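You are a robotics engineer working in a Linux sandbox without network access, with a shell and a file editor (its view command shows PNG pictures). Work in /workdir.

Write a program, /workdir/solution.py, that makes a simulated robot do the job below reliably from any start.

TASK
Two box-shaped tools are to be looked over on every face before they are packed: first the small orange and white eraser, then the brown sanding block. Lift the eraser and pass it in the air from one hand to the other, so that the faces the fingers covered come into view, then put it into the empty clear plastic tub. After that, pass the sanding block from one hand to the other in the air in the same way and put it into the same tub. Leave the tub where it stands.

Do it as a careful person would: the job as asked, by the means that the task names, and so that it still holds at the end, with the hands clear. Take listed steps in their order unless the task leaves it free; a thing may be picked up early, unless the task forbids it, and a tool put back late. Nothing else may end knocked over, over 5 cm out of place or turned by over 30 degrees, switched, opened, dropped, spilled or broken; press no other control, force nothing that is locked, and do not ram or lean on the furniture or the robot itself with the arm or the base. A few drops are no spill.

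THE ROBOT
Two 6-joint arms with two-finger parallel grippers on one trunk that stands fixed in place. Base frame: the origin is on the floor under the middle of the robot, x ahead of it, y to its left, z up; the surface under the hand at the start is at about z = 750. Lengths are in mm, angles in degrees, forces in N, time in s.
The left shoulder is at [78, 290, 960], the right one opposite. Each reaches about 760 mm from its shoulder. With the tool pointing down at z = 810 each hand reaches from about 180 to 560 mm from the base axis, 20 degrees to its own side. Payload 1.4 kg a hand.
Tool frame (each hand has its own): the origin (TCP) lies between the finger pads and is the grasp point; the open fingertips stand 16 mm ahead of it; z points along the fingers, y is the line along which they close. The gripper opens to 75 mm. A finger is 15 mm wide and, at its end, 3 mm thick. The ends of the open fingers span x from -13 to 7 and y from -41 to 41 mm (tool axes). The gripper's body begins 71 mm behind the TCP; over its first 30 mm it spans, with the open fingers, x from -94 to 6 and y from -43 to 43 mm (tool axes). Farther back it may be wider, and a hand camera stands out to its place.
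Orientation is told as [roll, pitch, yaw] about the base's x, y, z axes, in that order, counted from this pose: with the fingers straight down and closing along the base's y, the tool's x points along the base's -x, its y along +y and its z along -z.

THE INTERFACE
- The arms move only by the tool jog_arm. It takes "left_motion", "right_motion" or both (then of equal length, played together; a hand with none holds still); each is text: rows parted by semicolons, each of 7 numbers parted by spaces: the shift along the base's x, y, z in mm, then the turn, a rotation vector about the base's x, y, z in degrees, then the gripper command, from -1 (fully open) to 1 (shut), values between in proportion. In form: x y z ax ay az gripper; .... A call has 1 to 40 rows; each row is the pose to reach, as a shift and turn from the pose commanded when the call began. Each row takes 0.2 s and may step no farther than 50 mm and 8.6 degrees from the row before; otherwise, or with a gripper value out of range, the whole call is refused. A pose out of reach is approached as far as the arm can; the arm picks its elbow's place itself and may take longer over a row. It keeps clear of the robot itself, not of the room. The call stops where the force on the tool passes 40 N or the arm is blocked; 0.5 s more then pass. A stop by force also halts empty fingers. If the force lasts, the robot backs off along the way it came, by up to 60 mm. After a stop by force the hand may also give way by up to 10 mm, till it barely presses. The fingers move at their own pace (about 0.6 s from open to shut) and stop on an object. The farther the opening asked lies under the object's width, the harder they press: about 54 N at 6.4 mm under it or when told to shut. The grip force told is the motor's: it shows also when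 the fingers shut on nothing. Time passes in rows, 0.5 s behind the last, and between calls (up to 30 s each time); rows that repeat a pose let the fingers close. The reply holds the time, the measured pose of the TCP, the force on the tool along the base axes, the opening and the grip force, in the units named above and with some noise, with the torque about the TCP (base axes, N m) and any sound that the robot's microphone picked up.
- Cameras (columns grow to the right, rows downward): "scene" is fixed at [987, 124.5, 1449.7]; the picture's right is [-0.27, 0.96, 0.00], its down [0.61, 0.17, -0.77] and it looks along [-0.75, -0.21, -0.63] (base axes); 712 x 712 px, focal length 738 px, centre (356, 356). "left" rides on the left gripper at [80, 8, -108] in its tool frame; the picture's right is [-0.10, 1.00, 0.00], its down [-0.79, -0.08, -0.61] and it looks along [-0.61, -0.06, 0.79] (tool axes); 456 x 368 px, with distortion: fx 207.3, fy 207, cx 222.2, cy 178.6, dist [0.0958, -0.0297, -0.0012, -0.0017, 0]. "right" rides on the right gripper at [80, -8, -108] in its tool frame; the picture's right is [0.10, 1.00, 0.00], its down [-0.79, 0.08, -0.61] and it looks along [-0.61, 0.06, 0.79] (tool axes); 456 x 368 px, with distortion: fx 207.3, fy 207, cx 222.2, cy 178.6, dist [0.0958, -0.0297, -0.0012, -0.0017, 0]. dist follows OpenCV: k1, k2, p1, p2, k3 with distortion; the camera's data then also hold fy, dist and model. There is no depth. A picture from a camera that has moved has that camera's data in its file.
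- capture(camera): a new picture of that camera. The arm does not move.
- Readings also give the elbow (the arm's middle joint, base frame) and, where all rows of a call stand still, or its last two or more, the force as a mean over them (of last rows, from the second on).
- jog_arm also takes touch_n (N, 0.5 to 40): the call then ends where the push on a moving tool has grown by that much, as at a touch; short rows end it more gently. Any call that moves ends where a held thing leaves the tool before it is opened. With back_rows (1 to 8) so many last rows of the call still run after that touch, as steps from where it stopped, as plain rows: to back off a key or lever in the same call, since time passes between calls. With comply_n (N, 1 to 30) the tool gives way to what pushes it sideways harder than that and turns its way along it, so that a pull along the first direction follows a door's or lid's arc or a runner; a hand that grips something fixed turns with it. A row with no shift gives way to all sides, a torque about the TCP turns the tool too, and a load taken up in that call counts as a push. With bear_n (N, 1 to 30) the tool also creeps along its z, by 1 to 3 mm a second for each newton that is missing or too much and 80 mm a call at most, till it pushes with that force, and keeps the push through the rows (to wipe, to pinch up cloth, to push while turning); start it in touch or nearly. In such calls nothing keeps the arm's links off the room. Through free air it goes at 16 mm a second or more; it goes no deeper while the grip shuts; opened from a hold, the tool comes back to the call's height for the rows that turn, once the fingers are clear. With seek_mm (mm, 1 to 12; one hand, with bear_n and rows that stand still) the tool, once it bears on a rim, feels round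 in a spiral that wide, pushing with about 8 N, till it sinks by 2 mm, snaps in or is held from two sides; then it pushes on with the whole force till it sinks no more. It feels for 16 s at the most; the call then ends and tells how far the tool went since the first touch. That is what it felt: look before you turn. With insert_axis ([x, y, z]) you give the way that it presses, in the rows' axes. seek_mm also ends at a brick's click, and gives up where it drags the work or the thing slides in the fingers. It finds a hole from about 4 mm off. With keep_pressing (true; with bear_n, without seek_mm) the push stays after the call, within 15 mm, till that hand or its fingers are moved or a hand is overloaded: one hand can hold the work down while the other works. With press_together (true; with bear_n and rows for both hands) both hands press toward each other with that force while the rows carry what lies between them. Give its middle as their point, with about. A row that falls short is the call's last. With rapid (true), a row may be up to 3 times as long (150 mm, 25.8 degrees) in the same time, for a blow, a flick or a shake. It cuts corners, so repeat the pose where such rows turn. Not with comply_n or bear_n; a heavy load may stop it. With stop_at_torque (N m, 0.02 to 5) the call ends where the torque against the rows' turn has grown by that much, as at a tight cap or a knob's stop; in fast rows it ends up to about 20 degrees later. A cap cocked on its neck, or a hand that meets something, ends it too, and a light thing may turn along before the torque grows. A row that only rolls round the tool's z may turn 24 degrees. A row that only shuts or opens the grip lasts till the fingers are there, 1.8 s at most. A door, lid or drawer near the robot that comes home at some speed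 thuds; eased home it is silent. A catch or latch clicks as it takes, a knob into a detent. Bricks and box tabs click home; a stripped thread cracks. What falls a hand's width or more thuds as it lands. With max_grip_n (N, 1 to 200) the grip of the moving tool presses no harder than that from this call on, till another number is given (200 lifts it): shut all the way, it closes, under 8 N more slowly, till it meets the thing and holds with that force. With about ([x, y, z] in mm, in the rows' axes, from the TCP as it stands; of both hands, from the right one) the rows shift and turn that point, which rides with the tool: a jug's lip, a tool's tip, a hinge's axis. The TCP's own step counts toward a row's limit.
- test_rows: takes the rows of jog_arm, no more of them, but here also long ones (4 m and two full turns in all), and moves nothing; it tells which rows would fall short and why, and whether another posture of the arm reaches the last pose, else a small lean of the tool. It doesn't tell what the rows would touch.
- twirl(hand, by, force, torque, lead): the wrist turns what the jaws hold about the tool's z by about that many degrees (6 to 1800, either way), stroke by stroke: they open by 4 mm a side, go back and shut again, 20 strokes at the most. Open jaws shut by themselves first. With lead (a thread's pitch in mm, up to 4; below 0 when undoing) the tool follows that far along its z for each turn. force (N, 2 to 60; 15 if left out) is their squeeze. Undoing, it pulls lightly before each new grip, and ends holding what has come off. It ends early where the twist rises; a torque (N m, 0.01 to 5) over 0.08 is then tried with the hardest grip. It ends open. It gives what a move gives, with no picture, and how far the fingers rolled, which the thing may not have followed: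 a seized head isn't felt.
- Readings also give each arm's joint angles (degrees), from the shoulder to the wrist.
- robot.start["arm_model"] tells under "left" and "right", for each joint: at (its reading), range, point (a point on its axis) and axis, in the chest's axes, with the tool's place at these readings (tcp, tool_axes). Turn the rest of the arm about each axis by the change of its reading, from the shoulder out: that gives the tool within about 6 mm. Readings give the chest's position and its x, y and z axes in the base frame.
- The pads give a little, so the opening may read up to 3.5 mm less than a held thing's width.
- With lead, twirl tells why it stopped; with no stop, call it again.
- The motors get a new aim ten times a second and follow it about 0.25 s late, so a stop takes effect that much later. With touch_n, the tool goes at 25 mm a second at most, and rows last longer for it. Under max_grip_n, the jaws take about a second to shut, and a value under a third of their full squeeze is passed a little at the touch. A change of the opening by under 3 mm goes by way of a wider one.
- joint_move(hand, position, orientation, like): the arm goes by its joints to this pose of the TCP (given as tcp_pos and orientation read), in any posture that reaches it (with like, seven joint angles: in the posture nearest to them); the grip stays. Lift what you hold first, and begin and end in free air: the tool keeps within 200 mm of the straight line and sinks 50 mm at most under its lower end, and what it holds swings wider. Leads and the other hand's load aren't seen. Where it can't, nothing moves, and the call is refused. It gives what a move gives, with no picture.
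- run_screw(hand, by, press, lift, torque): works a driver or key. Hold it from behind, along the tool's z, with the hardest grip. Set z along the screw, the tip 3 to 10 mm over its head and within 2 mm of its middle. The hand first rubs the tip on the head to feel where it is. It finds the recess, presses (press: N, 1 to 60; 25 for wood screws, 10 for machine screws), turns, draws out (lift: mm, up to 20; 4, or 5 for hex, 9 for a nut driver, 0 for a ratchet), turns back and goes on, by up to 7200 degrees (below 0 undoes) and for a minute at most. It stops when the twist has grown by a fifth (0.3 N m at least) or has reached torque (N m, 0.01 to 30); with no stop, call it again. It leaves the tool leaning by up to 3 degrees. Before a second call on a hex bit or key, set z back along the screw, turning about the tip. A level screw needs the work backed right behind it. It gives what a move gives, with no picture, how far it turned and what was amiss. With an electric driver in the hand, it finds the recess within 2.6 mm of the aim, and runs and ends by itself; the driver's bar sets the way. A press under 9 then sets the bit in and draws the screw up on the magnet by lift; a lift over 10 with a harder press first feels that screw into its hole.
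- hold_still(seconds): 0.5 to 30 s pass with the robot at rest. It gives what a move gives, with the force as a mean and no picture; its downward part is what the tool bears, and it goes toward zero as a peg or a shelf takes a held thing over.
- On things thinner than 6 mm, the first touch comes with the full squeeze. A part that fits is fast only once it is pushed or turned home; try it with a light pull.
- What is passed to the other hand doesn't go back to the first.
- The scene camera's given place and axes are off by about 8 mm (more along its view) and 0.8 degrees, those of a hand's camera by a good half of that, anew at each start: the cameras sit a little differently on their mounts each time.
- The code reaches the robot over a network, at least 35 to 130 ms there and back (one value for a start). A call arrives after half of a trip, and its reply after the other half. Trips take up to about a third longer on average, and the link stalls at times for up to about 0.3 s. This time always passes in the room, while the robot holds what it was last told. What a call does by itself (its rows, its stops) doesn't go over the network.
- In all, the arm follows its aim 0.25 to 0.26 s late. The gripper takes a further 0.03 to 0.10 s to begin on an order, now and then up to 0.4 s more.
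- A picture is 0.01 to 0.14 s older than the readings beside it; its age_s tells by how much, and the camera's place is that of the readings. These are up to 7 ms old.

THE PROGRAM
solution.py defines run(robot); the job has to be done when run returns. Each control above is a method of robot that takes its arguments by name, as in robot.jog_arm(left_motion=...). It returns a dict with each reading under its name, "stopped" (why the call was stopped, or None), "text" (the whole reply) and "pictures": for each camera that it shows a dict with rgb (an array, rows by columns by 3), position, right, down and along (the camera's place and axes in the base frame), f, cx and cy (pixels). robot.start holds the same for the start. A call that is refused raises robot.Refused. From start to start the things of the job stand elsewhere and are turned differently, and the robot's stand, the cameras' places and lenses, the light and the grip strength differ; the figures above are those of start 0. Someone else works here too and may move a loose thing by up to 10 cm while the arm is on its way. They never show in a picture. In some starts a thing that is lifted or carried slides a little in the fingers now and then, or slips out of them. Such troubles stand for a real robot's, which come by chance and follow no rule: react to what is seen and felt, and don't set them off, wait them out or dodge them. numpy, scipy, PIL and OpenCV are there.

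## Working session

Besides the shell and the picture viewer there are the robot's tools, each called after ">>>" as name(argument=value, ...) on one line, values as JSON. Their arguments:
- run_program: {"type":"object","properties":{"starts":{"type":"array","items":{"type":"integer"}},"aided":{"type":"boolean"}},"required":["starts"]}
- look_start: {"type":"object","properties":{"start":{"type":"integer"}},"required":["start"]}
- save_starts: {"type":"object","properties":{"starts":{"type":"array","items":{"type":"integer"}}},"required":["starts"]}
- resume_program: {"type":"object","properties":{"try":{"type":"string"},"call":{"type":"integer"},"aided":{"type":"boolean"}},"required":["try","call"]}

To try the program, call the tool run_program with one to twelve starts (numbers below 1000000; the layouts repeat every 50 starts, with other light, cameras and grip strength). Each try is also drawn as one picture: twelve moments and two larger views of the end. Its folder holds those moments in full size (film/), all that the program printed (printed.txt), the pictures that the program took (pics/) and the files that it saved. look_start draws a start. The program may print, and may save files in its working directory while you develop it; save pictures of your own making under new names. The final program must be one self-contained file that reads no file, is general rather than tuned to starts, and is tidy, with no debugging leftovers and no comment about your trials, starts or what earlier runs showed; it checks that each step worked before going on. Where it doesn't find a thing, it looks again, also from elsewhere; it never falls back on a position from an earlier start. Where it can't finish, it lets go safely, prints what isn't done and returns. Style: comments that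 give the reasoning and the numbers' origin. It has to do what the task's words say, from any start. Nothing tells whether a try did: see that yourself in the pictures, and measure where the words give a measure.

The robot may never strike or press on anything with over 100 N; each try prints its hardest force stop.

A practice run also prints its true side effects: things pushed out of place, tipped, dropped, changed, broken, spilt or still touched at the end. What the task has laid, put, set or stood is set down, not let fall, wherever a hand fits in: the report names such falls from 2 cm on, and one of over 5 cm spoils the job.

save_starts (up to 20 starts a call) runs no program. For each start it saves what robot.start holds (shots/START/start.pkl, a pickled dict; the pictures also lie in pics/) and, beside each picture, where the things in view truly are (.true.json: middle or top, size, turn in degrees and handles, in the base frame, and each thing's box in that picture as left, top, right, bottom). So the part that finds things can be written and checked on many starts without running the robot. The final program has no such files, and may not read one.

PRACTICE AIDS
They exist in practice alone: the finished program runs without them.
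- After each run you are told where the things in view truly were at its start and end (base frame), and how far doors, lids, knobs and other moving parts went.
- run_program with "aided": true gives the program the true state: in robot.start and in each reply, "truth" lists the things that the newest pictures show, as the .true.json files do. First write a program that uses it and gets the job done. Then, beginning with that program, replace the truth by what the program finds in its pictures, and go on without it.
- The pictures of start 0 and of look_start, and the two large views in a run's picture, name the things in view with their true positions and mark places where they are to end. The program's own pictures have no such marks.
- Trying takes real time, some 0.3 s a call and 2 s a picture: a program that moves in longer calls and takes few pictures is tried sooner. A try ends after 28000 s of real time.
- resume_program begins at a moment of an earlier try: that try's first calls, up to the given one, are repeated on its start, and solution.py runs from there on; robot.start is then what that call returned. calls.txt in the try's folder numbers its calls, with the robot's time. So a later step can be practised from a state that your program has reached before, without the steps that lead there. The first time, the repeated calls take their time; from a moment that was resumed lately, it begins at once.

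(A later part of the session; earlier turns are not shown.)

```bash
cd /workdir; cat src/b_vision.py | head -420
```

```text
# ---------------------------------------------------------------- the gripper's shape

# Side view of a finger in tool axes: z, x of its slanting back edge, thickness.  The front
# edge is straight, at x = 7.  Tip and body are as described; the rest is measured in pictures.
FINGER = np.array([(16, -6, 3), (2, -19, 5), (-12, -31, 8), (-25, -43, 14),
                   (-45, -72, 23), (-52, -90, 26), (-71, -94, 26)], float)
FINGER_FRONT, FINGER_TIP = 7.0, 16.0
FULL_OPENING = 75.0
PAD = np.array([(x, 0, z) for z, back in ((16, -6), (8, -13), (0, -20)) for x in (back, 0, 7)], float)

# Edges of the left gripper's fingers as its camera sees them, triangulated from pictures at
# several openings: (side in y, outer or inner edge, corners as x, distance from the pad, z).
# The right gripper is the mirror image.
FINGER_EDGES = (
    (-1, 1, [(6.6, 2.6, 14.2), (7.2, 7.0, -13.1), (6.8, 25.1, -54.9), (6.1, 25.7, -62.0)]),
    (-1, -1, [(-3.7, 0.2, 16.1), (-17.5, 0.1, 1.0), (-41.7, 1.6, -26.6)]),
    (1, 1, [(7.6, 2.0, 15.1), (7.4, 7.3, -13.0), (6.3, 23.9, -50.8), (4.5, 24.9, -68.2)]),
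    (1, -1, [(-2.5, -0.1, 13.1), (-16.9, 0.2, -0.2), (-40.8, 1.9, -26.8)]))

# The hand camera, a 20 mm cube standing on its edge, and its stalk: x and z in tool axes.
CAMERA_OUTLINE = ((86, -101), (101, -116), (71, -116), (50, -112), (25, -112))


def corners(low, high):
    return np.array(list(itertools.product(*zip(low, high))), float)


def gripper_pieces(opening):
    """The gripper as convex pieces, each given by its corners in tool axes."""
    pieces = [corners((-94, -45, -101), (FINGER_FRONT, 45, -64))]
    for side in (-1, 1):
        rings = [[(x, side * (opening / 2 + t), z) for x in (back, FINGER_FRONT) for t in (0, thick)]
                 for z, back, thick in FINGER]
        pieces += [np.array(a + b) for a, b in zip(rings, rings[1:])]
    return pieces


def gripper_points(opening, spacing=9):
    """Points along the gripper's edges in tool axes, the fingertips' eight corners first."""
    zs = np.linspace(FINGER_TIP, FINGER[-1, 0], 1 + int(np.ptp(FINGER[:, 0]) / spacing))
    backs, thicks = (np.interp(-zs, -FINGER[:, 0], FINGER[:, i]) for i in (1, 2))
    points = [(x, side * (opening / 2 + t), z) for z, back, thick in zip(zs, backs, thicks)
              for x in (back, FINGER_FRONT) for t in (0, thick) for side in (-1, 1)]
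    points += [(x, y, -71) for x in (-94, -44, FINGER_FRONT) for y in (-43, 0, 43)]
    return np.array(points + [(x, y, z) for x, z in CAMERA_OUTLINE for y in (-19, 19)])


def gripper_distance(points, opening):
    """About how far points in tool axes are from the fingers and the space between them."""
    x, y, z = np.moveaxis(points, -1, 0)
    back, thick = (np.interp(-z, -FINGER[:, 0], FINGER[:, i]) for i in (1, 2))
    return beyond(np.stack([x - FINGER_FRONT, back - x, np.abs(y) - opening / 2 - thick, z - FINGER_TIP], -1))


# ---------------------------------------------------------------- pictures

ORANGE, PALE, DARK = range(3)


class View:
    """A picture, the pose of its camera, and the colour maps in which edges are sought."""

    def __init__(self, picture, camera):
        self.camera = camera
        self.lens = np.array([[picture["f"], 0, picture["cx"]],
                              [0, picture.get("fy", picture["f"]), picture["cy"]], [0, 0, 1]])
        self.dist = np.array(picture.get("dist", np.zeros(5)), float)
        r, g, b = cv2.split(cv2.GaussianBlur(picture["rgb"].astype(np.float32), (0, 0), 0.6))
        # R - G is two to five times as high on cork and sleeve as on the wood and shows
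        # little of the cork's grain; the bound by G - B keeps pure red things out.
        # Blue is low on the wood and high on white rubber and on the tub's plastic.
        orange = np.clip(np.minimum(r - g, 2 * (g - b)), 0, None)
        self.maps = np.array([orange, b, 255 - (r + g + b) / 3])
        self.height, self.width = r.shape
        self.hidden = np.zeros(r.shape, np.uint8)
        self.pivot = None      # a hand camera's pose errs about this point; None for a fixed one
        self.aloft = False     # whether the box that is sought in it is held in the air

    def depth(self, points):
        return (points - self.camera[:3, 3]) @ self.camera[:3, 2]

    def pixels(self, points):
        local = (points - self.camera[:3, 3]) @ self.camera[:3, :3]
        # The lens formula folds back far outside the picture, so such points are held at its rim.
        flat = local[..., :2] / np.maximum(local[..., 2:], 1.0)
        flat /= np.maximum(np.linalg.norm(flat, axis=-1, keepdims=True) / 1.7, 1)
        x, y = flat[..., 0], flat[..., 1]
        k1, k2, p1, p2, k3 = self.dist
        r2 = x * x + y * y
        gain = 1 + r2 * (k1 + r2 * (k2 + r2 * k3))
        bent = np.stack([x * gain + 2 * p1 * x * y + p2 * (r2 + 2 * x * x),
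                         y * gain + 2 * p2 * x * y + p1 * (r2 + 2 * y * y)], -1)
        return bent * np.diag(self.lens)[:2] + self.lens[:2, 2]

    def ray(self, pixel):
        """Line of sight through a pixel, scaled to one mm of depth."""
        flat = cv2.undistortPoints(np.array(pixel, float).reshape(1, 1, 2), self.lens, self.dist)
        return self.camera[:3, :3] @ np.append(flat.ravel(), 1)

    def on_level(self, pixel, z):
        ray = self.ray(pixel)
        return self.camera[:3, 3] + ray * (z - self.camera[2, 3]) / min(ray[2], -1e-3)

    def cover(self, pieces, margin=2):
        """Mask of what these convex pieces hide, widened by a margin in pixels."""
        mask = np.zeros_like(self.hidden)
        for piece in pieces:
            piece = piece[self.depth(piece) > 10]
            if len(piece) >= 3:
                cv2.fillConvexPoly(mask, cv2.convexHull(np.rint(self.pixels(piece)).astype(np.int32)), 1)
        return cv2.dilate(mask, np.ones((2 * margin + 1,) * 2, np.uint8))

    def clear(self, pixels, mask):
        u, v = np.rint(pixels).astype(int).T
        inside = (u > 2) & (v > 2) & (u < self.width - 3) & (v < self.height - 3)
        return inside & (mask[np.clip(v, 0, self.height - 1), np.clip(u, 0, self.width - 1)] == 0)

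    def read(self, colours, pixels):
        """Map values at pixels (samples x places x 2), each sample in its own colour map."""
        values = np.zeros(pixels.shape[:-1], np.float32)
        for colour in np.unique(colours):
            rows = colours == colour
            values[rows] = cv2.remap(self.maps[colour], pixels[rows].astype(np.float32), None,
                                     cv2.INTER_LINEAR, borderMode=cv2.BORDER_REPLICATE)
        return values


# ---------------------------------------------------------------- fitting outlines

STEP, CREASE, LINE = range(3)     # colour falls outward; colour changes either way; a bright line
LINE_WIDTH = 5.0                  # of the tub's rim and of the seam round its floor, as pictured


class Outline:
    """Points on the edges that a model shows to a camera, in the model's own axes.

    inward leads from each point across the face that it borders, to that face's far edge."""

    def __init__(self):
        self.points, self.along, self.inward = (np.zeros((0, 3)) for _ in range(3))
        self.colour, self.kind = np.zeros(0, int), np.zeros(0, int)

    def add(self, start, end, inward, colour, kind, spacing):
        count = max(2, int(round(np.linalg.norm(end - start) / spacing)))
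        share = (np.arange(count)[:, None] + 0.5) / count
        self.points = np.vstack([self.points, start + share * (end - start)])
        self.along = np.vstack([self.along, np.tile(unit(end - start), (count, 1))])
        self.inward = np.vstack([self.inward, np.tile(inward, (count, 1))])
        self.colour = np.append(self.colour, [colour] * count)
        self.kind = np.append(self.kind, [kind] * count)


class Traced:
    """An outline at a pose as it falls in a picture, without the points that are hidden."""

    def __init__(self, view, model, at, in_front=None):
        outline = model.outline(carry(inverse(at), view.camera[None, :3, 3])[0])
        world = carry(at, outline.points)
        pixels = view.pixels(world)
        mask = view.hidden if in_front is None else view.hidden | view.cover(
            [carry(at, piece) for piece in in_front], 3)
        keep = view.clear(pixels, mask) & (view.depth(world) > 20)
        self.share_shown = keep.mean() if len(keep) else 0.0
        self.points, self.pixels = outline.points[keep], pixels[keep]
        self.colour, self.kind = outline.colour[keep], outline.kind[keep]
        # White rubber is paler than the table, but in the air it may be darker than what is behind it.
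        self.either_way = (self.kind == CREASE) | (view.aloft & (self.colour == PALE) & (self.kind == STEP))
        self.along = unit(view.pixels(carry(at, self.points + outline.along[keep])) - self.pixels)
        normal = self.along[:, ::-1] * (1, -1)
        across = ((view.pixels(carry(at, self.points + outline.inward[keep])) - self.pixels)
                  * normal).sum(1)
        self.normal = normal * np.where(across > 0, -1, 1)[:, None]      # points outward
        self.face_width = np.abs(across)
        self.scale = view.lens[0, 0] / view.depth(world[keep])           # pixels per mm

    def contrast(self, view, shifts):
        """How well the outline, moved by each of these pixel shifts, parts thing from ground."""
        use = self.kind != CREASE
        if use.sum() < 6:
            return np.zeros(len(shifts))
        line = (self.kind[use] == LINE)[:, None]
        reach = np.where(line, LINE_WIDTH * self.scale[use, None], 2.5) * self.normal[use]
        middle = self.pixels[use, None] + shifts
        inner, centre, outer = (view.read(self.colour[use], middle + k * reach[:, None])
                                for k in (-1, 0, 1))
        high = np.where(line, centre, inner)
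        low = np.where(line, (inner + outer) / 2, outer)
        # Capped, so that many fair edges count for more than a few strong ones.
        cap = np.where(line, 0.08, np.where(self.colour[use, None] == DARK, 0.04, 0.4))
        least = np.where(self.either_way[use, None], 0, -0.5)
        return np.clip((high - low) / (high + low + 10) / cap, least, 1).mean(0)

    def edges(self, view, radius, any_side=False):
        """For each point: the offset of the best edge along its normal, and that edge's strength.

        Strength is about 1 for a plain edge and 0 where there is none."""
        line = self.kind == LINE
        pitch = np.where(line, np.maximum(0.5, LINE_WIDTH * self.scale / 8), 0.5)
        count = int(2 * radius) + 12
        offsets = np.arange(-count, count + 1) * pitch[:, None]
        track = self.pixels[:, None] + offsets[..., None] * self.normal[:, None]
        profile = np.mean([view.read(self.colour, track + k * self.along[:, None])
                           for k in (-1.5, 0, 1.5)], 0)
        level = gaussian_filter1d(profile, 4, axis=1)
        fall = -gaussian_filter1d(profile, 1.5, axis=1, order=1)
        ridge = -gaussian_filter1d(profile, 3.5, axis=1, order=2)
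        response = np.where(line[:, None], ridge, np.where(self.either_way[:, None], abs(fall), fall))
        plain = np.where(line[:, None], 0.002 * level,
                         np.where((self.colour == DARK)[:, None], 1.5, 0.06 * level + 0.4))
        peak = np.zeros(response.shape, bool)
        peak[:, 1:-1] = (response[:, 1:-1] > response[:, :-2]) & (response[:, 1:-1] >= response[:, 2:])
        steps = np.abs(np.arange(-count, count + 1)) / (2 * radius)
        # An edge nearer to the far side of a narrow face belongs to that side.
        peak &= (steps <= 1) & ((line | any_side)[:, None] | (offsets > -self.face_width[:, None] / 2))
        best = np.argmax(np.where(peak, response * np.exp(-steps ** 2), -1), 1).clip(1, 2 * count - 1)
        rows = np.arange(len(best))
        a, b, c = (response[rows, best + k] for k in (-1, 0, 1))
        fine = np.clip(0.5 * (a - c) / np.minimum(a - 2 * b + c, -1e-6), -0.5, 0.5)
        strength = np.where(peak[rows, best], np.clip(b / plain[rows, best], 0, 1), 0)
        return offsets[rows, best] + fine * pitch, strength, pitch


def slide(view, model, guesses, reach, sideways=None, in_front=None):
    """The guesses, each moved across the picture by up to reach pixels to where it suits best."""
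    spans = (np.arange(-span, span + 1, 2.0) for span in (sideways or reach, reach))
    shifts = np.array(list(itertools.product(*spans)))
    found = []
    for guess in guesses:
        score = Traced(view, model, guess, in_front).contrast(view, shifts)
        middle = guess[:3, 3]
        ray = view.ray(view.pixels(middle) + shifts[np.argmax(score)])
        found.append((score.max(), pose(guess[:3, :3], view.camera[:3, 3] + ray * view.depth(middle))))
    return sorted(found, key=lambda item: -item[0])


def refine(view, model, at, prior, in_front, radii):
    """Pull a pose onto the picture's edges.  prior(pose) gives its doubts in standard deviations.

    Returns the pose and the share of the outline that then lies on an edge."""
    probes = np.diag([0.05] * 3 + [1e-3] * 3)
    for radius in radii:
        traced = Traced(view, model, at, in_front)
        if len(traced.points) < 12:
            return at, 0.0
        offset, strength, pitch = traced.edges(view, radius)
        target = traced.pixels + offset[:, None] * traced.normal

        def misses(p):
            apart = ((view.pixels(carry(p, traced.points)) - target) * traced.normal).sum(1)
            return np.concatenate([apart / (2 * pitch), prior(p)])

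        for _ in range(3):
            miss = misses(at)
            slope = np.column_stack([(misses(nudged(at, d[:3], d[3:])) - miss) / d.max() for d in probes])
            weight = np.ones(len(miss))
            weight[:len(offset)] = strength ** 2 / (1 + (miss[:len(offset)] / (0.35 * radius)) ** 2)
            step = -np.linalg.solve(slope.T @ (weight[:, None] * slope) + np.diag([1e-3] * 3 + [1.0] * 3),
                                    slope.T @ (weight * miss))
            at = nudged(at, step[:3], step[3:])
    traced = Traced(view, model, at, in_front)
    use = traced.kind != CREASE
    if use.sum() < 10:
        return at, 0.0
    # The two edges of a face that is seen edge-on blur into one.
    edge_on = (traced.face_width < 3) & (traced.kind == STEP)
    strength = np.where(edge_on, traced.edges(view, 3, any_side=True)[1], traced.edges(view, 1.5)[1])
    return at, strength[use].mean() * min(1.0, traced.share_shown / 0.3)


def near(guess, shift, turn, axes=np.eye(3)):
    """Prior: the pose is the guess, give or take this shift along and turn about these axes."""
    def prior(p):
        moved, rotated = difference(guess, p)
        return np.concatenate([moved @ axes / shift, rotated @ axes / turn])
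    return prior


def resting(view, guess, height):
    """Prior: the thing lies level, with the same side up as the guess and its origin at this height."""
    index, up = upper_side(guess)
    sign = up @ guess[:3, index]
    # The description gives the scene camera's error as 8 mm and 0.8 degrees, a hand's as some
    # mm and 2 to 6 degrees.
    pivot, slack = (view.camera[:3, 3], (8, 1 * DEG)) if view.pivot is None else (view.pivot, (8, 4 * DEG))

    def prior(p):
        normal = sign * p[:3, index]
        rise = (pivot - p[:3, 3]) @ normal - (pivot[2] - height)
        return np.array([rise / slack[0], normal[0] / slack[1], normal[1] / slack[1]])
    return prior


# ---------------------------------------------------------------- models

def beyond(excess):
    """Signed distance from a box or rectangle, given how far a point is beyond each pair of sides."""
    return np.sqrt((np.maximum(excess, 0) ** 2).sum(-1)) + np.minimum(excess.max(-1), 0)


class Fingers:
    def __init__(self, side, opening):
        self.shape = Outline()
        for finger, outer, edge in FINGER_EDGES:
            sign = finger * SIDE[side]
            points = (np.array(edge) + (0, opening / 2, 0)) * (1, sign, 1)
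            for start, end in zip(points, points[1:]):
                self.shape.add(start, end, -20 * outer * sign * Y, DARK, STEP, 2.5)

    def outline(self, eye):
        return self.shape


class Box:
    """A box with rounded edges, made of coloured stretches along its length.

    A stretch is (from x, to x, colour, what its low and high end look like): "face" for an end
    face in the same colour, "edge" where the colour just stops, None where no edge is sought."""

    def __init__(self, name, size, rounding, stretches):
        self.name, self.size, self.rounding, self.stretches = name, np.array(size, float), rounding, stretches
        self.corners = corners(-self.size / 2, self.size / 2)
        grid = np.array(list(itertools.product(*(np.linspace(-s / 2, s / 2, n)
                                                 for s, n in zip(self.size, (7, 3, 3))))))
        self.points = grid[np.isclose(np.abs(grid), self.size / 2).any(1)]

    def distance(self, local):
        """How far points, given in the box's axes, are from it; below zero inside."""
        return beyond(np.abs(local) - self.size / 2)

    def outline(self, eye):
        shape = Outline()
        for low_x, high_x, colour, ends in self.stretches:
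            low, high = -self.size / 2, self.size / 2
            low[0], high[0] = low_x, high_x
            faces = [(axis, sign, ends[sign > 0] if axis == 0 else "face")
                     for axis in range(3) for sign in (-1, 1)]
            for pair in itertools.combinations(faces, 2):
                if pair[0][0] != pair[1][0] and pair[0][2] and pair[1][2]:
                    self._add_edge(shape, eye, low, high, colour, pair)
        return shape

    def _add_edge(self, shape, eye, low, high, colour, pair):
        run = 3 - pair[0][0] - pair[1][0]
        middle, normals, shown, core = (low + high) / 2, [], [], np.zeros(3)
        for axis, sign, look in pair:
            middle[axis] = high[axis] if sign > 0 else low[axis]
            normals.append(sign * np.eye(3)[axis])
            shown.append(look == "face" and sign * (eye[axis] - middle[axis]) > 0)
            core -= self.rounding * normals[-1]
        if not any(shown):
            return
        along = np.eye(3)[run]
        if all(shown):
            bulge = unit(normals[0] + normals[1])
        else:                           # the line of sight grazes the rounded edge
            bulge = unit(np.cross(along, eye - middle))
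            bulge *= np.sign(bulge @ (normals[0] + normals[1]))
        if pair[0][2] == "face":
            middle = middle + core + self.rounding * bulge
        # Of two faces that meet in a crease, the narrower in the picture bounds the search.
        widths = [(high - low)[pair[1 - i][0]] for i in (0, 1)]
        seen = [widths[i] * (unit(eye - middle) @ normals[i]) if shown[i] else np.inf for i in (0, 1)]
        face = int(np.argmin(seen))
        half = along * ((high - low)[run] / 2 - self.rounding - 1)
        # The short edges alone tell where along its length the box is, so they get points more densely.
        shape.add(middle - half, middle + half, -normals[1 - face] * widths[face], colour,
                  CREASE if all(shown) else STEP, self.size[0] / (56 if run else 28))


# Sizes are those of the things; rounding and the sleeve's ends are measured in pictures.
ERASER = Box("eraser", (62, 22, 12), 0.8,
             [(-29.5, 9.0, ORANGE, ("edge", "edge")), (9.0, 31.0, PALE, (None, "face"))])
BLOCK = Box("sanding block", (110, 62, 30), 2.5, [(-55.0, 55.0, ORANGE, ("face", "face"))])


class Tub:
    """The tub, with its origin under the middle of its floor and x along its length."""
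    name = "tub"
    HEIGHT, FLOOR = 70.0, 4.0
    # Half length, half width, corner radius and height of the two pale lines, as pictured.
    RIM, SEAM = (92.5, 62.5, 21.0, 68.0), (82.0, 52.0, 15.0, 2.0)

    def __init__(self):
        self.shape = Outline()
        for line, spacing in ((self.RIM, 7), (self.SEAM, 14)):
            ring = self.ring(line)
            for start, end in zip(ring, np.roll(ring, -1, 0)):
                self.shape.add(start, end, -(start + end) * (0.1, 0.1, 0), PALE, LINE, spacing)

    @staticmethod
    def ring(line):
        length, width, radius, z = line
        points = []
        for quarter, (sx, sy) in enumerate(((1, 1), (-1, 1), (-1, -1), (1, -1))):
            for angle in (90 * quarter + np.array([0, 45, 90])) * DEG:
                points.append((sx * (length - radius) + radius * np.cos(angle),
                               sy * (width - radius) + radius * np.sin(angle), z))
        return np.array(points)

    def outline(self, eye):
        return self.shape

    def distance(self, local, inside=False):
        """How far points that are to stay inside (or outside) are from the wall; below zero past it."""
        seam, rim = np.array(self.SEAM[:3]), np.array(self.RIM[:3]) - LINE_WIDTH / 2
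        wall = seam + np.clip(local[..., 2:] / self.HEIGHT, 0, 1) * (rim - seam)
        out = beyond(np.abs(local[..., :2]) - wall[..., :2] + wall[..., 2:]) - wall[..., 2]
        return beyond(np.stack([-out if inside else out - LINE_WIDTH, local[..., 2] - self.HEIGHT], -1))


class Board:
    """The pale board along the far side of the table, with its origin on the table under its near edge."""
    name = "board"
    # Distance behind the edge and height of the board and of what lies on it, triangulated from pictures.
    STEPS = ((0, 33), (15, 50), (25, 80))
    UNDERSIDE = 23.0

    def distance(self, local):
        return np.min([beyond(np.stack([back - local[..., 0], local[..., 2] - top], -1))
```

```bash
cd /workdir; sed -n 420,640p src/b_vision.py; cat src/c_arm.py
```

```text
        return np.min([beyond(np.stack([back - local[..., 0], local[..., 2] - top], -1))
                       for back, top in self.STEPS], 0)


TUB, BOARD = Tub(), Board()


# ---------------------------------------------------------------- finding things

AREA = ((230, -620), (780, 620))      # x and y of what the two arms can reach on the table
# Share of an outline that must lie on edges: where the thing is expected, where it is the
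# best of a search, and for a search to end at once.
SEEN, FAIR, SURE = 0.6, 0.7, 0.8


def in_area(point):
    return bool(np.all(point[:2] > AREA[0]) and np.all(point[:2] < AREA[1]))


def orange_spots(view, box):
    """Pixels at the middle of orange patches of about this box's size, cut at many levels."""
    smooth = cv2.GaussianBlur(view.maps[ORANGE], (0, 0), 1.0) * (view.hidden == 0)
    length = box.stretches[0][1] - box.stretches[0][0]
    spots = []
    for level in np.geomspace(110, 9, 12):
        count, _, stats, middles = cv2.connectedComponentsWithStats((smooth > level).astype(np.uint8))
        for index in np.flatnonzero(stats[1:, cv2.CC_STAT_AREA] > 40) + 1:
            place = view.on_level(middles[index], TABLE_Z + box.size[2] / 2)
            scale = view.lens[0, 0] / max(view.depth(place), 1)
            share = stats[index, cv2.CC_STAT_AREA] / scale ** 2 / (length * box.size[1])
            if in_area(place) and 0.25 < share < 2.0 and all(
                    np.linalg.norm(middles[index] - spot) > 0.15 * length * scale for spot in spots):
                spots.append(middles[index])
    return spots


def track(view, model, guess, prior, reach=0, in_front=None):
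    """Fit a thing that is within reach mm of the guess: (quality, pose)."""
    starts = [guess]
    if reach:
        facing = guess[:3, np.argmax(np.abs(view.camera[:3, 2] @ guess[:3, :3]))]
        pixels = int(np.clip(reach * view.lens[0, 0] / max(view.depth(guess[:3, 3]), 1), 4, 50))
        tries = [nudged(guess, turn=angle * DEG * facing) for angle in (-8, -4, 0, 4, 8)]
        starts += [at for _, at in slide(view, model, tries, pixels, in_front=in_front)[:2]]
    # A wide first search mends a guess that is off in depth; a narrow one is not led astray by clutter.
    fits = [refine(view, model, at, prior, in_front, first + (6, 4, 3, 2, 2, 1.5))
            for at in starts for first in ((), (20, 14, 9))]
    # A fit that goes far against what is known is a look-alike.
    return best_of((quality - 0.15 * max(0.0, np.abs(prior(at)).max() - 2.5), at) for at, quality in fits)


def best_of(fits):
    return max(fits, key=lambda fit: fit[0], default=(0.0, None))


def likeliest(fits):
    """The best fit of a box; of two that are about as good, the one in which it lies flatter."""
    return max(fits, key=lambda fit: fit[0] + 0.04 * upper_side(fit[1])[0], default=(0.0, None))


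def refind_box(view, box, guess, floor):
    """Fit a box near a guess from afar, which may have mistaken flat for on its side."""
    fits = []
    for roll in (0, 90 * DEG):
        at = guess @ turned(X, roll)
        at[2, 3] = floor + box.size[upper_side(at)[0]] / 2
        fits.append(track(view, box, at, resting(view, at, at[2, 3]), 30))
    return likeliest(fits)


def find_offered(view, box, guess, in_front):
    """Fit a box that the other hand holds out, up to 70 mm from the guess: (quality, pose)."""
    sight = unit(guess[:3, 3] - view.camera[:3, 3])
    tries = [nudged(guess, depth * sight, angle * DEG * sight) for depth in range(-60, 61, 20) for angle in (-7, 0, 7)]
    starts = [at for _, at in slide(view, box, tries, 60, in_front=in_front)[:6]]
    fits = [track(view, box, at, near(pose(guess[:3, :3], at[:3, 3]), 20, 6 * DEG), 0, in_front) for at in starts]
    return best_of((quality * likeness(view, box, at, in_front), at) for quality, at in fits)


def looks_the_same(view, before, box, at):
    """Whether patches of a held box's grain lie at the same pixels as in an earlier picture."""
    half, reach = 8, 12
    inside = (view.cover([carry(at, box.corners)], 0) > view.hidden).astype(np.uint8)
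    inside = cv2.erode(inside, np.ones((2 * half - 1,) * 2), borderValue=0)
    # The logarithm, less its local mean, does not depend on the light.
    logs = (np.log(265 - v.maps[DARK]) for v in (view, before))
    now, then = (cv2.copyMakeBorder(v - cv2.GaussianBlur(v, (0, 0), 2), *4 * [reach + half], cv2.BORDER_CONSTANT)
                 for v in logs)
    spots = cv2.goodFeaturesToTrack(then[reach + half:-reach - half, reach + half:-reach - half], 40, 0.1, half,
                                    mask=inside, blockSize=half)
    moves = []
    for u, v in [] if spots is None else spots[:, 0].astype(int):
        window = np.s_[v:v + 2 * (reach + half), u:u + 2 * (reach + half)]
        patch = then[window][reach:-reach, reach:-reach]
        _, best, _, where = cv2.minMaxLoc(cv2.matchTemplate(now[window], patch, cv2.TM_CCOEFF_NORMED))
        if best > 0.7:
            moves.append(abs(where[1] - reach))
    looks_the_same.moves = (0 if spots is None else len(spots), sorted(moves)) #dev
    # A slide moves the grain up or down the picture, by two or more pixels for each mm.
    return len(moves) >= 5 and np.percentile(moves, 80) <= 4


def refit_held(view, tool, box, held):
    """Where a box sits between the pads, which leave it free only to slide and turn in their plane.

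    Returns (quality, pose in tool axes): the pose as it was, unless another suits clearly better."""
    def fit(guess, shift, turn, radii):
        prior = near(guess, np.array([shift, 1, shift]), np.array([1, turn, 1]) * DEG, tool[:3, :3])
        at, quality = refine(view, box, guess, prior, None, radii)
        return quality, inverse(tool) @ at

    still, nearly = fit(tool @ held, 3, 3, (6, 4, 3, 2, 1.5))
    if still > 0.9:
        return still, centred(nearly)
    # It turns about the patch that the pads press, some 8 mm short of their tips.
    turns = turned(Y, np.arange(-84, 85, 7) * DEG)
    tries = [tool @ shifted(z=8 + deeper) @ turn @ shifted(z=-8) @ held for turn in turns for deeper in (-6, 2, 10)]
    fits = [fit(tool @ centred(inverse(tool) @ at), 8, 8, (8, 6, 4, 3, 2, 2, 1.5))
            for _, at in slide(view, box, tries, 16, 4)[:8]]
    quality, at = best_of((quality - apart(at, held) / 500, at) for quality, at in fits
                          if box.distance(carry(inverse(at), PAD)).min() < 2)
    return (quality, centred(at)) if quality > max(still + 0.1, SEEN) else (still, held)


def centred(held):
    """A box's pose in tool axes as the shut pads leave it: midway between them and square to them."""
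    across = held[:3, np.argmax(np.abs(held[1, :3]))]
    return pose(rot(turn_onto(across * np.sign(across[1]), Y)) @ held[:3, :3], held[:3, 3] * (1, 0, 1))


def likeness(view, box, at, in_front=()):
    """From 0 to 1: whether the box at this pose is more orange than its surroundings, and a pale stretch paler."""
    shown = (view.hidden | view.cover([carry(at, piece) for piece in in_front])) == 0
    outer, wide = (view.cover([carry(at, box.corners)], margin) for margin in (2, 8))
    orange, *pale = (view.cover([carry(at, corners((low, *-box.size[1:] / 2), (high, *box.size[1:] / 2)))], 0) & shown
                     for low, high, _, _ in box.stretches)
    around = (wide > outer) & shown
    if not orange.any() or not around.any():
        return 0.0
    filled = np.mean(view.maps[ORANGE][orange > 0] > 1.2 * np.median(view.maps[ORANGE][around]) + 4)
    # White rubber has over twice the sleeve's blue, even in shadow.
    paler = [np.median(view.maps[PALE][part > orange]) / (np.median(view.maps[PALE][orange > 0]) + 1)
             for part in pale if (part > orange).any()]
    return min(1.0, filled / 0.7, *(max(ratio - 1, 0) / 0.6 for ratio in paler))


def find_box(view, box, ruled_out=()):
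    """Best fit of a box that lies flat, on a long side or on an end: (quality, pose)."""
    stretch = (box.stretches[0][0] + box.stretches[0][1]) / 2
    turns = np.arange(0, 180 if stretch == 0 else 360, 15) * DEG

    def credit(at):
        """Clutter, above all at the picture's rim, has outlines that fit as well as the true one."""
        return likeness(view, box, at) * min(1.0, Traced(view, box, at).share_shown / 0.8)

    guesses = []
    for spot in orange_spots(view, box):
        for lying in (np.eye(3), rot(90 * DEG * X), rot(90 * DEG * Y)):
            height = TABLE_Z + np.abs(lying[2]) @ box.size / 2
            place = view.on_level(spot, height + stretch * lying[2, 0])
            tries = [pose(rot(turn * Z) @ lying, place) @ pose(place=-stretch * X) for turn in turns]
            reach = 2 * int(np.clip(box.size[0] / 16 * view.lens[0, 0] / view.depth(place), 2, 10))
            guesses += [(score * credit(at), at, height)
                        for score, at in slide(view, box, tries, reach)[:2]
                        if all(np.linalg.norm(at[:2, 3] - place) > 25 for place in ruled_out)]
    guesses.sort(key=lambda item: -item[0])
    fits = [track(view, box, at, resting(view, at, height)) for _, at, height in guesses[:6]]
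    return likeliest((quality * credit(at), at) for quality, at in fits)


def find_tub(view):
    """Best fit of the tub: (quality, pose).  Its rim is sought in a plan view at rim height."""
    cell = 2.5
    xs, ys = (np.arange(AREA[0][i] - 60, AREA[1][i], cell) for i in (0, 1))
    grid = np.stack(np.broadcast_arrays(xs[:, None], ys, TABLE_Z + TUB.RIM[3]), -1)
    pixels = view.pixels(grid)
    plan = np.log(view.read(np.full(len(xs), PALE), pixels) + 15)
    lines = cv2.morphologyEx(cv2.GaussianBlur(plan, (0, 0), 0.8), cv2.MORPH_TOPHAT, np.ones((7, 7)))
    lines = np.minimum(lines, 0.15) * view.clear(pixels.reshape(-1, 2), view.hidden).reshape(lines.shape)
    guesses = []
    for turn in np.arange(0, 180, 6) * DEG:
        ring = np.rint((TUB.ring(TUB.RIM) @ rot(turn * Z).T)[:, ::-1][:, 1:] / cell + 50).astype(np.int32)
        thin, wide = (cv2.polylines(np.zeros((101, 101), np.float32), [ring], True, 1, w) for w in (2, 8))
        score = cv2.filter2D(lines, -1, thin / thin.sum() - wide / wide.sum(), borderType=cv2.BORDER_CONSTANT)
        for _ in range(2):
            i, j = np.unravel_index(np.argmax(score), score.shape)
            guesses.append((score[i, j], pose(rot(turn * Z), (xs[i], ys[j], TABLE_Z))))
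            score[max(i - 12, 0):i + 12, max(j - 12, 0):j + 12] = 0
    guesses.sort(key=lambda item: -item[0])
    return best_of(track(view, TUB, at, resting(view, at, TABLE_Z)) for _, at in guesses[:6])


def find_board(view, site, reach, width):
    """The board's pose, if a long step from dark to pale crosses the x axis of site within reach; else None."""
    xs, ys = np.arange(-reach, reach, 2.0), np.arange(-width / 2, width / 2, 5.0)
    # From the robot's side the board's pale flank shows, so there the step is at its lower edge.
    height = BOARD.UNDERSIDE if (inverse(site) @ view.camera)[0, 3] < 0 else BOARD.STEPS[0][1]
    pixels = view.pixels(carry(site, np.stack(np.broadcast_arrays(xs[:, None], ys, height), -1)))
    plan = np.log(view.read(np.full(len(xs), PALE), pixels) + 15)
    shown = view.clear(pixels.reshape(-1, 2), view.hidden).reshape(plan.shape)
    shown = shown[4:] & shown[:-4]
    # In blue the board is over twice as bright as the wood, and the tub's plastic is not.
    steps = (np.clip((plan[4:] - plan[:-4]) / np.log(2.5), 0, 1) ** 2 * shown).sum(1) / np.maximum(shown.sum(1), 12)
    best = np.argmax(gaussian_filter1d(steps, 1))
    return site @ shifted(x=xs[best + 2]) if steps[best] > 0.35 else None


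def fit_mount(picture, given, side, opening):
    """Where a hand's camera truly sits in tool axes, from the fingers in its picture.

    Returns (quality, mount).  The given mount is off by about 4 mm and half a degree."""
    view, fingers = View(picture, given), Fingers(side, opening)
    depths = [pose(place=d * given[:3, 2]) for d in np.arange(-12, 13, 3)]
    spread = [nudged(p, a * given[:3, 0] + b * given[:3, 1]) for p in depths for a in (-5, 0, 5) for b in (-5, 0, 5)]
    doubt = near(given, 4, 0.5 * DEG)
    fits = [refine(view, fingers, at, lambda p: doubt(inverse(p) @ given), None, (4, 3, 2, 1.5, 1.5))
            for _, at in slide(view, fingers, spread, 4)[:3]]
    at, quality = max(fits, key=lambda fit: fit[1])
    return quality, inverse(at) @ given



# ---------------------------------------------------------------- the arms' geometry

class Arm:
    """Joint angles from tool poses and back, for one pose or a stack, by the robot's arm model."""
    JOINTS = [0, 1, 3, 4, 5, 6]       # the third of the seven readings is no joint

    def __init__(self, start, side):
        model = start["arm_model"][side]
        chest = pose(true_axes(np.array(start["chest axes"]).T), start["chest position"])
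        self.at = np.array(model["at"])[self.JOINTS] * DEG
        self.low, self.high = np.array(model["range"])[self.JOINTS].T * DEG
        self.points = p = carry(chest, np.array(model["point"])[self.JOINTS])
        self.axes = a = unit(np.array(model["axis"])[self.JOINTS] @ chest[:3, :3].T)
        self.home = chest @ pose(true_axes(np.array(model["tool_axes"]).T), model["tcp"])
        self.wrist = p[5] + a[5] * ((p[4] - p[5]) @ a[5])      # where the last two axes meet
        self.upper, self.fore = p[2] - p[1], p[3] - p[2]
        self.bend = angle_about(a[1], self.upper, self.fore)
        # With the elbow within some 20 degrees of straight, the hand strays from its reading
        # by centimetres for seconds after each move, so that counts as the joint's limit.
        self.straight = self.at[2] - self.bend
        self.low[2] = self.straight + 22 * DEG

    def swing(self, joint, angle):
        point = self.points[joint]
        return pose(place=point) @ turned(self.axes[joint], angle) @ pose(place=-point)

    def tool(self, joints):
        result = self.home
        for joint in reversed(range(6)):
            result = self.swing(joint, joints[..., joint] - self.at[joint]) @ result
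        return result

    def joints(self, tool):
        """The elbow-up posture.  The first joint turns the arm's plane through the wrist; the
        next three are parallel and pitch the hand in that plane; the last two make up the rest."""
        p, a = self.points, self.axes
        motion = tool @ inverse(self.home)
        slew = angle_about(a[0], self.wrist - p[0], carry(motion, self.wrist[None])[..., 0, :] - p[0])
        motion = self.swing(0, -slew) @ motion
        pitch = angle_about(a[1], a[5], motion[..., :3, :3] @ a[5])
        rest = turned(a[1], -pitch) @ motion
        tilt = angle_about(a[4], a[5], rest[..., :3, :3] @ a[5])
        roll = angle_about(a[5], a[4], (turned(a[4], -tilt) @ rest)[..., :3, :3] @ a[4])
        span = (carry(motion, self.wrist[None])[..., 0, :] - p[1]
                - turned(a[1], pitch)[..., :3, :3] @ (self.wrist - p[3]))
        upper, fore = np.linalg.norm(self.upper), np.linalg.norm(self.fore)
        cosine = ((span ** 2).sum(-1) - upper ** 2 - fore ** 2) / (2 * upper * fore)
        # Beyond reach the bend goes on below zero, so that a search can tell how far beyond.
        elbow = np.arccos(np.clip(cosine, -1, 1)) - np.tanh(np.maximum(cosine - 1, 0)) - self.bend
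        shoulder = angle_about(a[1], self.upper + turned(a[1], elbow)[..., :3, :3] @ self.fore, span)
        changes = np.stack([slew, shoulder, elbow, pitch - shoulder - elbow, tilt, roll], -1)
        return (self.at + changes + np.pi) % (2 * np.pi) - np.pi

    def margin(self, tool):
        """Degrees that the tightest joint has to spare at this pose."""
        joints = self.joints(tool)
        return np.minimum(joints - self.low, self.high - joints).min(-1) / DEG

    def strain(self, joints):
        """Two measures that grow as the elbow and the wrist come near to straight."""
        angles = np.stack([joints[..., 2] - self.straight, joints[..., 4]], -1)
        return 1 / np.maximum(np.sin(angles), 0.25)

    def raised(self, joints, rise):
        """The posture with the hand higher by about rise, lifted from the shoulder so that the elbow stays bent."""
        lift = np.array([0, 1, 0, -1, 0, 0]) * DEG
        gain = (self.tool(joints + lift) - self.tool(joints))[..., 2, 3]
        return np.clip(joints + (rise / gain)[..., None] * lift, -np.inf, np.maximum(self.high, joints))
```

```bash
cd /workdir; cat src/c_plan.py
```

```text
# ---------------------------------------------------------------- planning

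# Each plan is the cheapest of many candidates.  A cost grows with the square of what a
# candidate lacks of a comfortable margin; small costs on top prefer an upright tool.
SPARE = 14.0                          # degrees that each joint should have left
ROOM = 12.0                           # mm that the hand should keep from things
MOST_LEAN, MOST_PITCH = 26 * DEG, 35 * DEG
# A hand may truly be 15 mm lower than it reads, and sags by as much again on a long way.
TRAVEL_Z = TABLE_Z + Tub.HEIGHT + 40
HOVER = TRAVEL_Z - TABLE_Z            # how far above its goal a hand begins to close in


def search(cost, bounds):
    """The parameters of least cost within these bounds; cost takes a stack of parameter sets."""
    return differential_evolution(lambda tries: cost(tries.T), bounds, popsize=20, maxiter=60, seed=0,
                                  vectorized=True, updating="deferred", polish=False).x


def lack(value, wanted):
    return np.maximum(wanted - value, 0) ** 2


def turning_cost(tools, now):
    """Keeps a plan that is made again from close by from turning the hand round for a slight gain."""
    return 0 if now is None else 4 * (3 - (tools[:, :3, :3] * now[:3, :3]).sum((1, 2)))


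def leaning(pitch, roll):
    """A turn about the tool's y, which leaves the pads' planes as they are, then about its x."""
    return turned(X, roll) @ turned(Y, pitch)


def reaching_to(tool, points, depth):
    """The tool poses, moved along their parent's z till the foremost of these points is at depth."""
    return shifted(z=depth - carry(tool, points)[..., 2].max(-1)) @ tool


def way_up(tool, slant):
    """The way out, per mm of height: straight up (slant 0), along the fingers (1) or between."""
    way = -tool[:, :3, 2] * slant[:, None] + Z * (1 - slant[:, None])
    return way / np.maximum(way[:, 2:], 0.3)


def lengthwise(held):
    """The turn by right angles that names a held box's axes like the tool's own: y across the
    pads and x along the box toward its free end, which gravity can only turn toward the tool's z."""
    along = held[:3, 0] * np.sign(held[:3, 0] @ (X + Z))
    return squaring(held, frame(along, np.cross(along, Y)))


def in_tub(tub, at):
    return bool(TUB.distance(carry(inverse(tub), at[None, :3, 3]) * (1, 1, 0), inside=True)[0] > 0)


def room_among(points, things, inside):
    """Least distance of each set of points from the tub and the boxes in things: {model: pose}."""
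    room = np.full(points.shape[:-2], np.inf)
    for model, at in things.items():
        local = carry(inverse(at), points)
        room = np.minimum(room, (TUB.distance(local, inside) if model is TUB else model.distance(local)).min(-1))
    return room


class Grasp:
    """How a hand takes a lying box: by its two sides, near one end.

    The other end is then on the camera's side, where the fingers' edges are straight and
    leave most room for the second hand.  tool and way are in the box's axes."""

    def __init__(self, arm, box, at, others, now=None):
        self.arm, self.at, self.others, self.now = arm, at, others, now
        index, up = upper_side(at)
        self.upright = squaring(at, frame(at[:3, 0 if index else 1], -up))
        self.length, self.width, self.height = np.abs(self.upright[:3, :3].T) @ box.size
        self.inside = in_tub(others[TUB], at)
        self.opening = min(self.width + (14 if self.inside else 18), FULL_OPENING)
        self.points = gripper_points(self.opening)
        # The tips stop 4 mm short of the table, except at a thin box, where they need all its height.
        self.depth = min(max(self.height - 4, 13), 28)
        # Leaning sideways lifts one finger, which must still meet the box 8 mm under its top.
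        self.most_roll = roll = np.arcsin(min(2 * (self.depth - 8) / (self.opening + self.width), 0.4))
        bounds = [(-1, 1), (-MOST_PITCH, MOST_PITCH), (-roll, roll), (0, 1), (0, self.length / 2)]
        choice = search(lambda tries: self.judge(tries)[0], bounds)
        self.choice = choice #dev
        self.cost, self.spare, self.room, self.tool, self.way = (value[0] for value in self.judge(choice[None]))
        self.possible = index != 0 and self.spare > 3 and self.room > 2

    def judge(self, tries):
        flip, pitch, roll, slant, inset = tries.T
        # The pads cover about the outer third, unless something is in the way there.
        from_end = 13 + (self.length - 62) / 3 + inset
        lean = shifted(x=from_end - self.length / 2) @ leaning(pitch, roll)
        # Leaning sideways, the tool is shifted so that the tips still straddle the box evenly.
        lean = shifted(y=-lean[:, 1, 2] * (FINGER_TIP - self.depth / 2)) @ lean
        tool = self.upright @ turned(Z, np.pi * (flip > 0)) @ reaching_to(
            lean, self.points[:8], self.depth - self.height / 2)
        world = self.at @ tool
        way = way_up(world, slant)
        path = np.array([pose(place=rise * way) @ world for rise in (0, 15, 35, HOVER)])
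        spare = self.arm.margin(path[[0, -1]]).min(0)
        room = room_among(carry(path[:3], self.points), self.others, self.inside).min(0)
        # Held farther in, by however much, the box will have to be set aside and taken anew.
        cost = (lack(spare, SPARE) + 2 * lack(room, ROOM) + 0.02 * lack(spare, 30) + (1 - slant) ** 2
                + 40 * np.tanh(inset / 4) + (pitch / (8 * DEG)) ** 2 + 25 * (roll / self.most_roll) ** 2
                + turning_cost(world, self.now))
        return cost, spare, room, tool, way @ self.at[:3, :3]


def second_grip(size, offset, pitch):
    """Tool pose of the second hand in a box's axes, if those are named as the tool's own.

    The tool stands back from the middle by offset.  Its tips reach over the middle of the
    pads' faces but stop 3 mm short of the far side, on which the box is to be stood."""
    tool = shifted(x=-offset) @ turned(Y, pitch)
    return reaching_to(tool, gripper_points(0)[:8], min(size[2] - 3, 38) - size[2] / 2)


class Placing:
    """Where a hand sets a box down, and along which way it goes in and out.

    thing, way and the pose reserved for the block are in the axes of the site: the tub, or a
    spot on the table.  Far parts can only be reached with a leaning tool.  Before the pass the
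    grip is still open to choice (held is None), and is pitched so that the box stays level."""

    def __init__(self, arm, box, site, things, held=None, now=None, reserved=None,
                 floor=Tub.FLOOR, along=(-55, 55), across=(-40, 40)):
        self.arm, self.box, self.site, self.things = arm, box, site, things
        self.held, self.now, self.reserved, self.floor = held, now, reserved, floor
        self.inside, self.to_one_side = site is things[TUB], sum(across) != 0
        self.square = turned(X, 90 * DEG) if held is None else lengthwise(held)
        self.size = np.abs(self.square[:3, :3].T) @ box.size
        self.opening = min(self.size[1] + 12, 70)
        self.points = gripper_points(self.opening)
        lean = (-MOST_LEAN, MOST_LEAN)
        choice = search(lambda tries: self.judge(tries)[0], [along, across, (-np.pi, np.pi), lean, lean, lean, (0, 1)])
        self.pitch = choice[3]
        self.choice = choice #dev
        self.cost, self.spare, self.room, self.thing, self.way = (value[0] for value in self.judge(choice[None]))
        self.possible = self.spare > 3 and self.room > 2

    def judge(self, tries):
        along, across, turn, pitch, tilt, roll, slant = tries.T
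        if self.held is None:
            grip = self.square @ second_grip(self.size, self.size[0] / 4, pitch)
        else:
            grip, pitch = inverse(self.held), 0
        thing = shifted(along, across) @ turned(Z, turn) @ pose(DOWN) @ leaning(tilt, roll) @ inverse(self.square)
        lowest = np.minimum(carry(thing, self.box.corners)[..., 2].min(-1),
                            carry(thing @ grip, self.points[:8])[..., 2].min(-1))
        thing = shifted(z=self.floor - lowest) @ thing
        tool = self.site @ thing @ grip
        way = way_up(tool, slant)
        rises = np.array([pose(place=rise * way) for rise in (0, 20, 45, 70, HOVER)])
        spare = self.arm.margin(rises[[0, -1]] @ tool).min(0)
        points = np.concatenate([carry(rises[:4] @ tool, self.points),
                                 carry(rises[:4] @ self.site @ thing, self.box.points)], -2)
        room = room_among(points, self.things, self.inside).min(0)
        # A box that is let go while tilted by more than some 20 degrees would topple.
        cost = (lack(spare, SPARE) + 2 * lack(room, ROOM) + 0.02 * lack(spare, 30) + (1 - slant) ** 2
                + (pitch / (10 * DEG)) ** 2 + (tilt / (3 * DEG)) ** 2 + (roll / (4 * DEG)) ** 2
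                + turning_cost(tool, self.now))
        if self.reserved is not None:
            cost += lack(room_among(carry(thing, self.box.points), {BLOCK: self.reserved}, True), 24) / 2
        if self.to_one_side:
            cost += lack(np.abs(across), 22) / 10
        if not self.inside:            # it has to be picked up again, by a hand that is turned otherwise
            berth = room_among(carry(self.site @ thing, self.box.points), self.things, False)
            cost += lack(berth, 90) / 20 + (across / 50) ** 2
        return cost, spare, room, thing, way @ self.site[:3, :3]


def shared_placing(arms, tub):
    """The eraser's placing that leaves the block, which the other arm brings, a good place too."""
    plans = []
    for across in ((-40, 0), (0, 40)):
        block = Placing(arms[1], BLOCK, tub, {TUB: tub}, across=across)
        eraser = Placing(arms[0], ERASER, tub, {TUB: tub}, reserved=block.thing)
        plans.append((block.cost + eraser.cost, eraser))
        eraser.block = block #dev
    return min(plans, key=lambda plan: plan[0])[1]


class Passing:
    """How the second hand takes a box from the first, and where in the air they meet.

    The second hand comes from the side, at right angles to the first and with its straight
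    edges facing the first one's, and closes on the two faces that the first does not cover."""
    # Held out like this, a hand may truly be 60 mm from where it reads.  So the second hand looks
    # from far back along its z before it comes to its stand-off, and the box is kept higher than usual.
    FAR, STAND_OFF, RETREAT = (120.0, 160.0), 75.0, 70.0

    def __init__(self, giver, taker, box, pitch):
        self.giver, self.taker, self.box = giver, taker, box
        held = giver.held
        square = lengthwise(held) @ pose(frame(-X, SIDE[giver.side] * Y))
        self.size = size = np.abs(square[:3, :3].T) @ box.size
        self.opening = min(size[1] + 26, FULL_OPENING)
        self.release = min(size[2] + 20, FULL_OPENING)
        # As near the middle as leaves room between the hands; if none does, with less pitch.
        offsets = np.arange(size[0] / 6, size[0] / 2 - 9)
        for share in (1, 0.5, 0):
            grips = square @ second_grip(size, offsets, np.full(len(offsets), pitch * share))
            rooms = self.between(held @ grips)
            choice = np.argmin(2 * lack(rooms, ROOM + 2) + 4 * np.arange(len(offsets)))
            self.grip, self.room = grips[choice], rooms[choice]
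            if self.room > ROOM - 4:
                break
        # Around this pose both arms have most to spare: the first hand points forward on the
        # second one's side, and the second hand's camera looks down on the box.
        self.usual = pose(frame((0, -0.6 * SIDE[giver.side], -0.8), X), (490, -200 * SIDE[giver.side], 950))
        choice = search(lambda tries: self.judge(tries)[0], [(-60, 60), (-80, 80), (-30, 70)] + 3 * [(-0.5, 0.5)])
        self.cost, self.spare, self.tool = (value[0] for value in self.judge(choice[None]))
        self.choice = choice #dev
        self.possible = self.spare > 3 and self.room > ROOM / 2

    def between(self, takers):
        """Least room between the hands as one comes and the other goes; takers in the giver's axes."""
        backs = [shifted(z=-back) for back in (0, 15, 30)]
        ways = np.array([takers @ back for back in backs] + [inverse(back) @ takers for back in backs])
        return np.minimum(
            gripper_distance(carry(ways, gripper_points(self.opening, 4)), self.release).min((0, -1)),
            gripper_distance(carry(inverse(ways), gripper_points(self.release, 4)), self.opening).min((0, -1)))

    def judge(self, tries):
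        shift, turn = tries[:, :3], tries[:, 3:]
        giver = pose(rot(turn) @ self.usual[:3, :3], self.usual[:3, 3] + shift)
        taker = giver @ self.giver.held @ self.grip
        spare, low = np.inf, carry(giver @ self.giver.held, self.box.corners)[..., 2].min(-1) - 40
        for hand, tool, back in ((self.giver, giver, self.RETREAT), (self.taker, taker, self.FAR[0])):
            ends = np.array([tool, tool @ shifted(z=-back)])
            spare = np.minimum(spare, hand.arm.margin(ends).min(0))
            low = np.minimum(low, carry(ends, gripper_points(FULL_OPENING, 30))[..., 2].min((0, -1)))
        cost = lack(spare, 28) / 4 + lack(low, TRAVEL_Z) + ((shift / 25) ** 2 + (turn / (6 * DEG)) ** 2).sum(1)
        return cost, spare, giver
```

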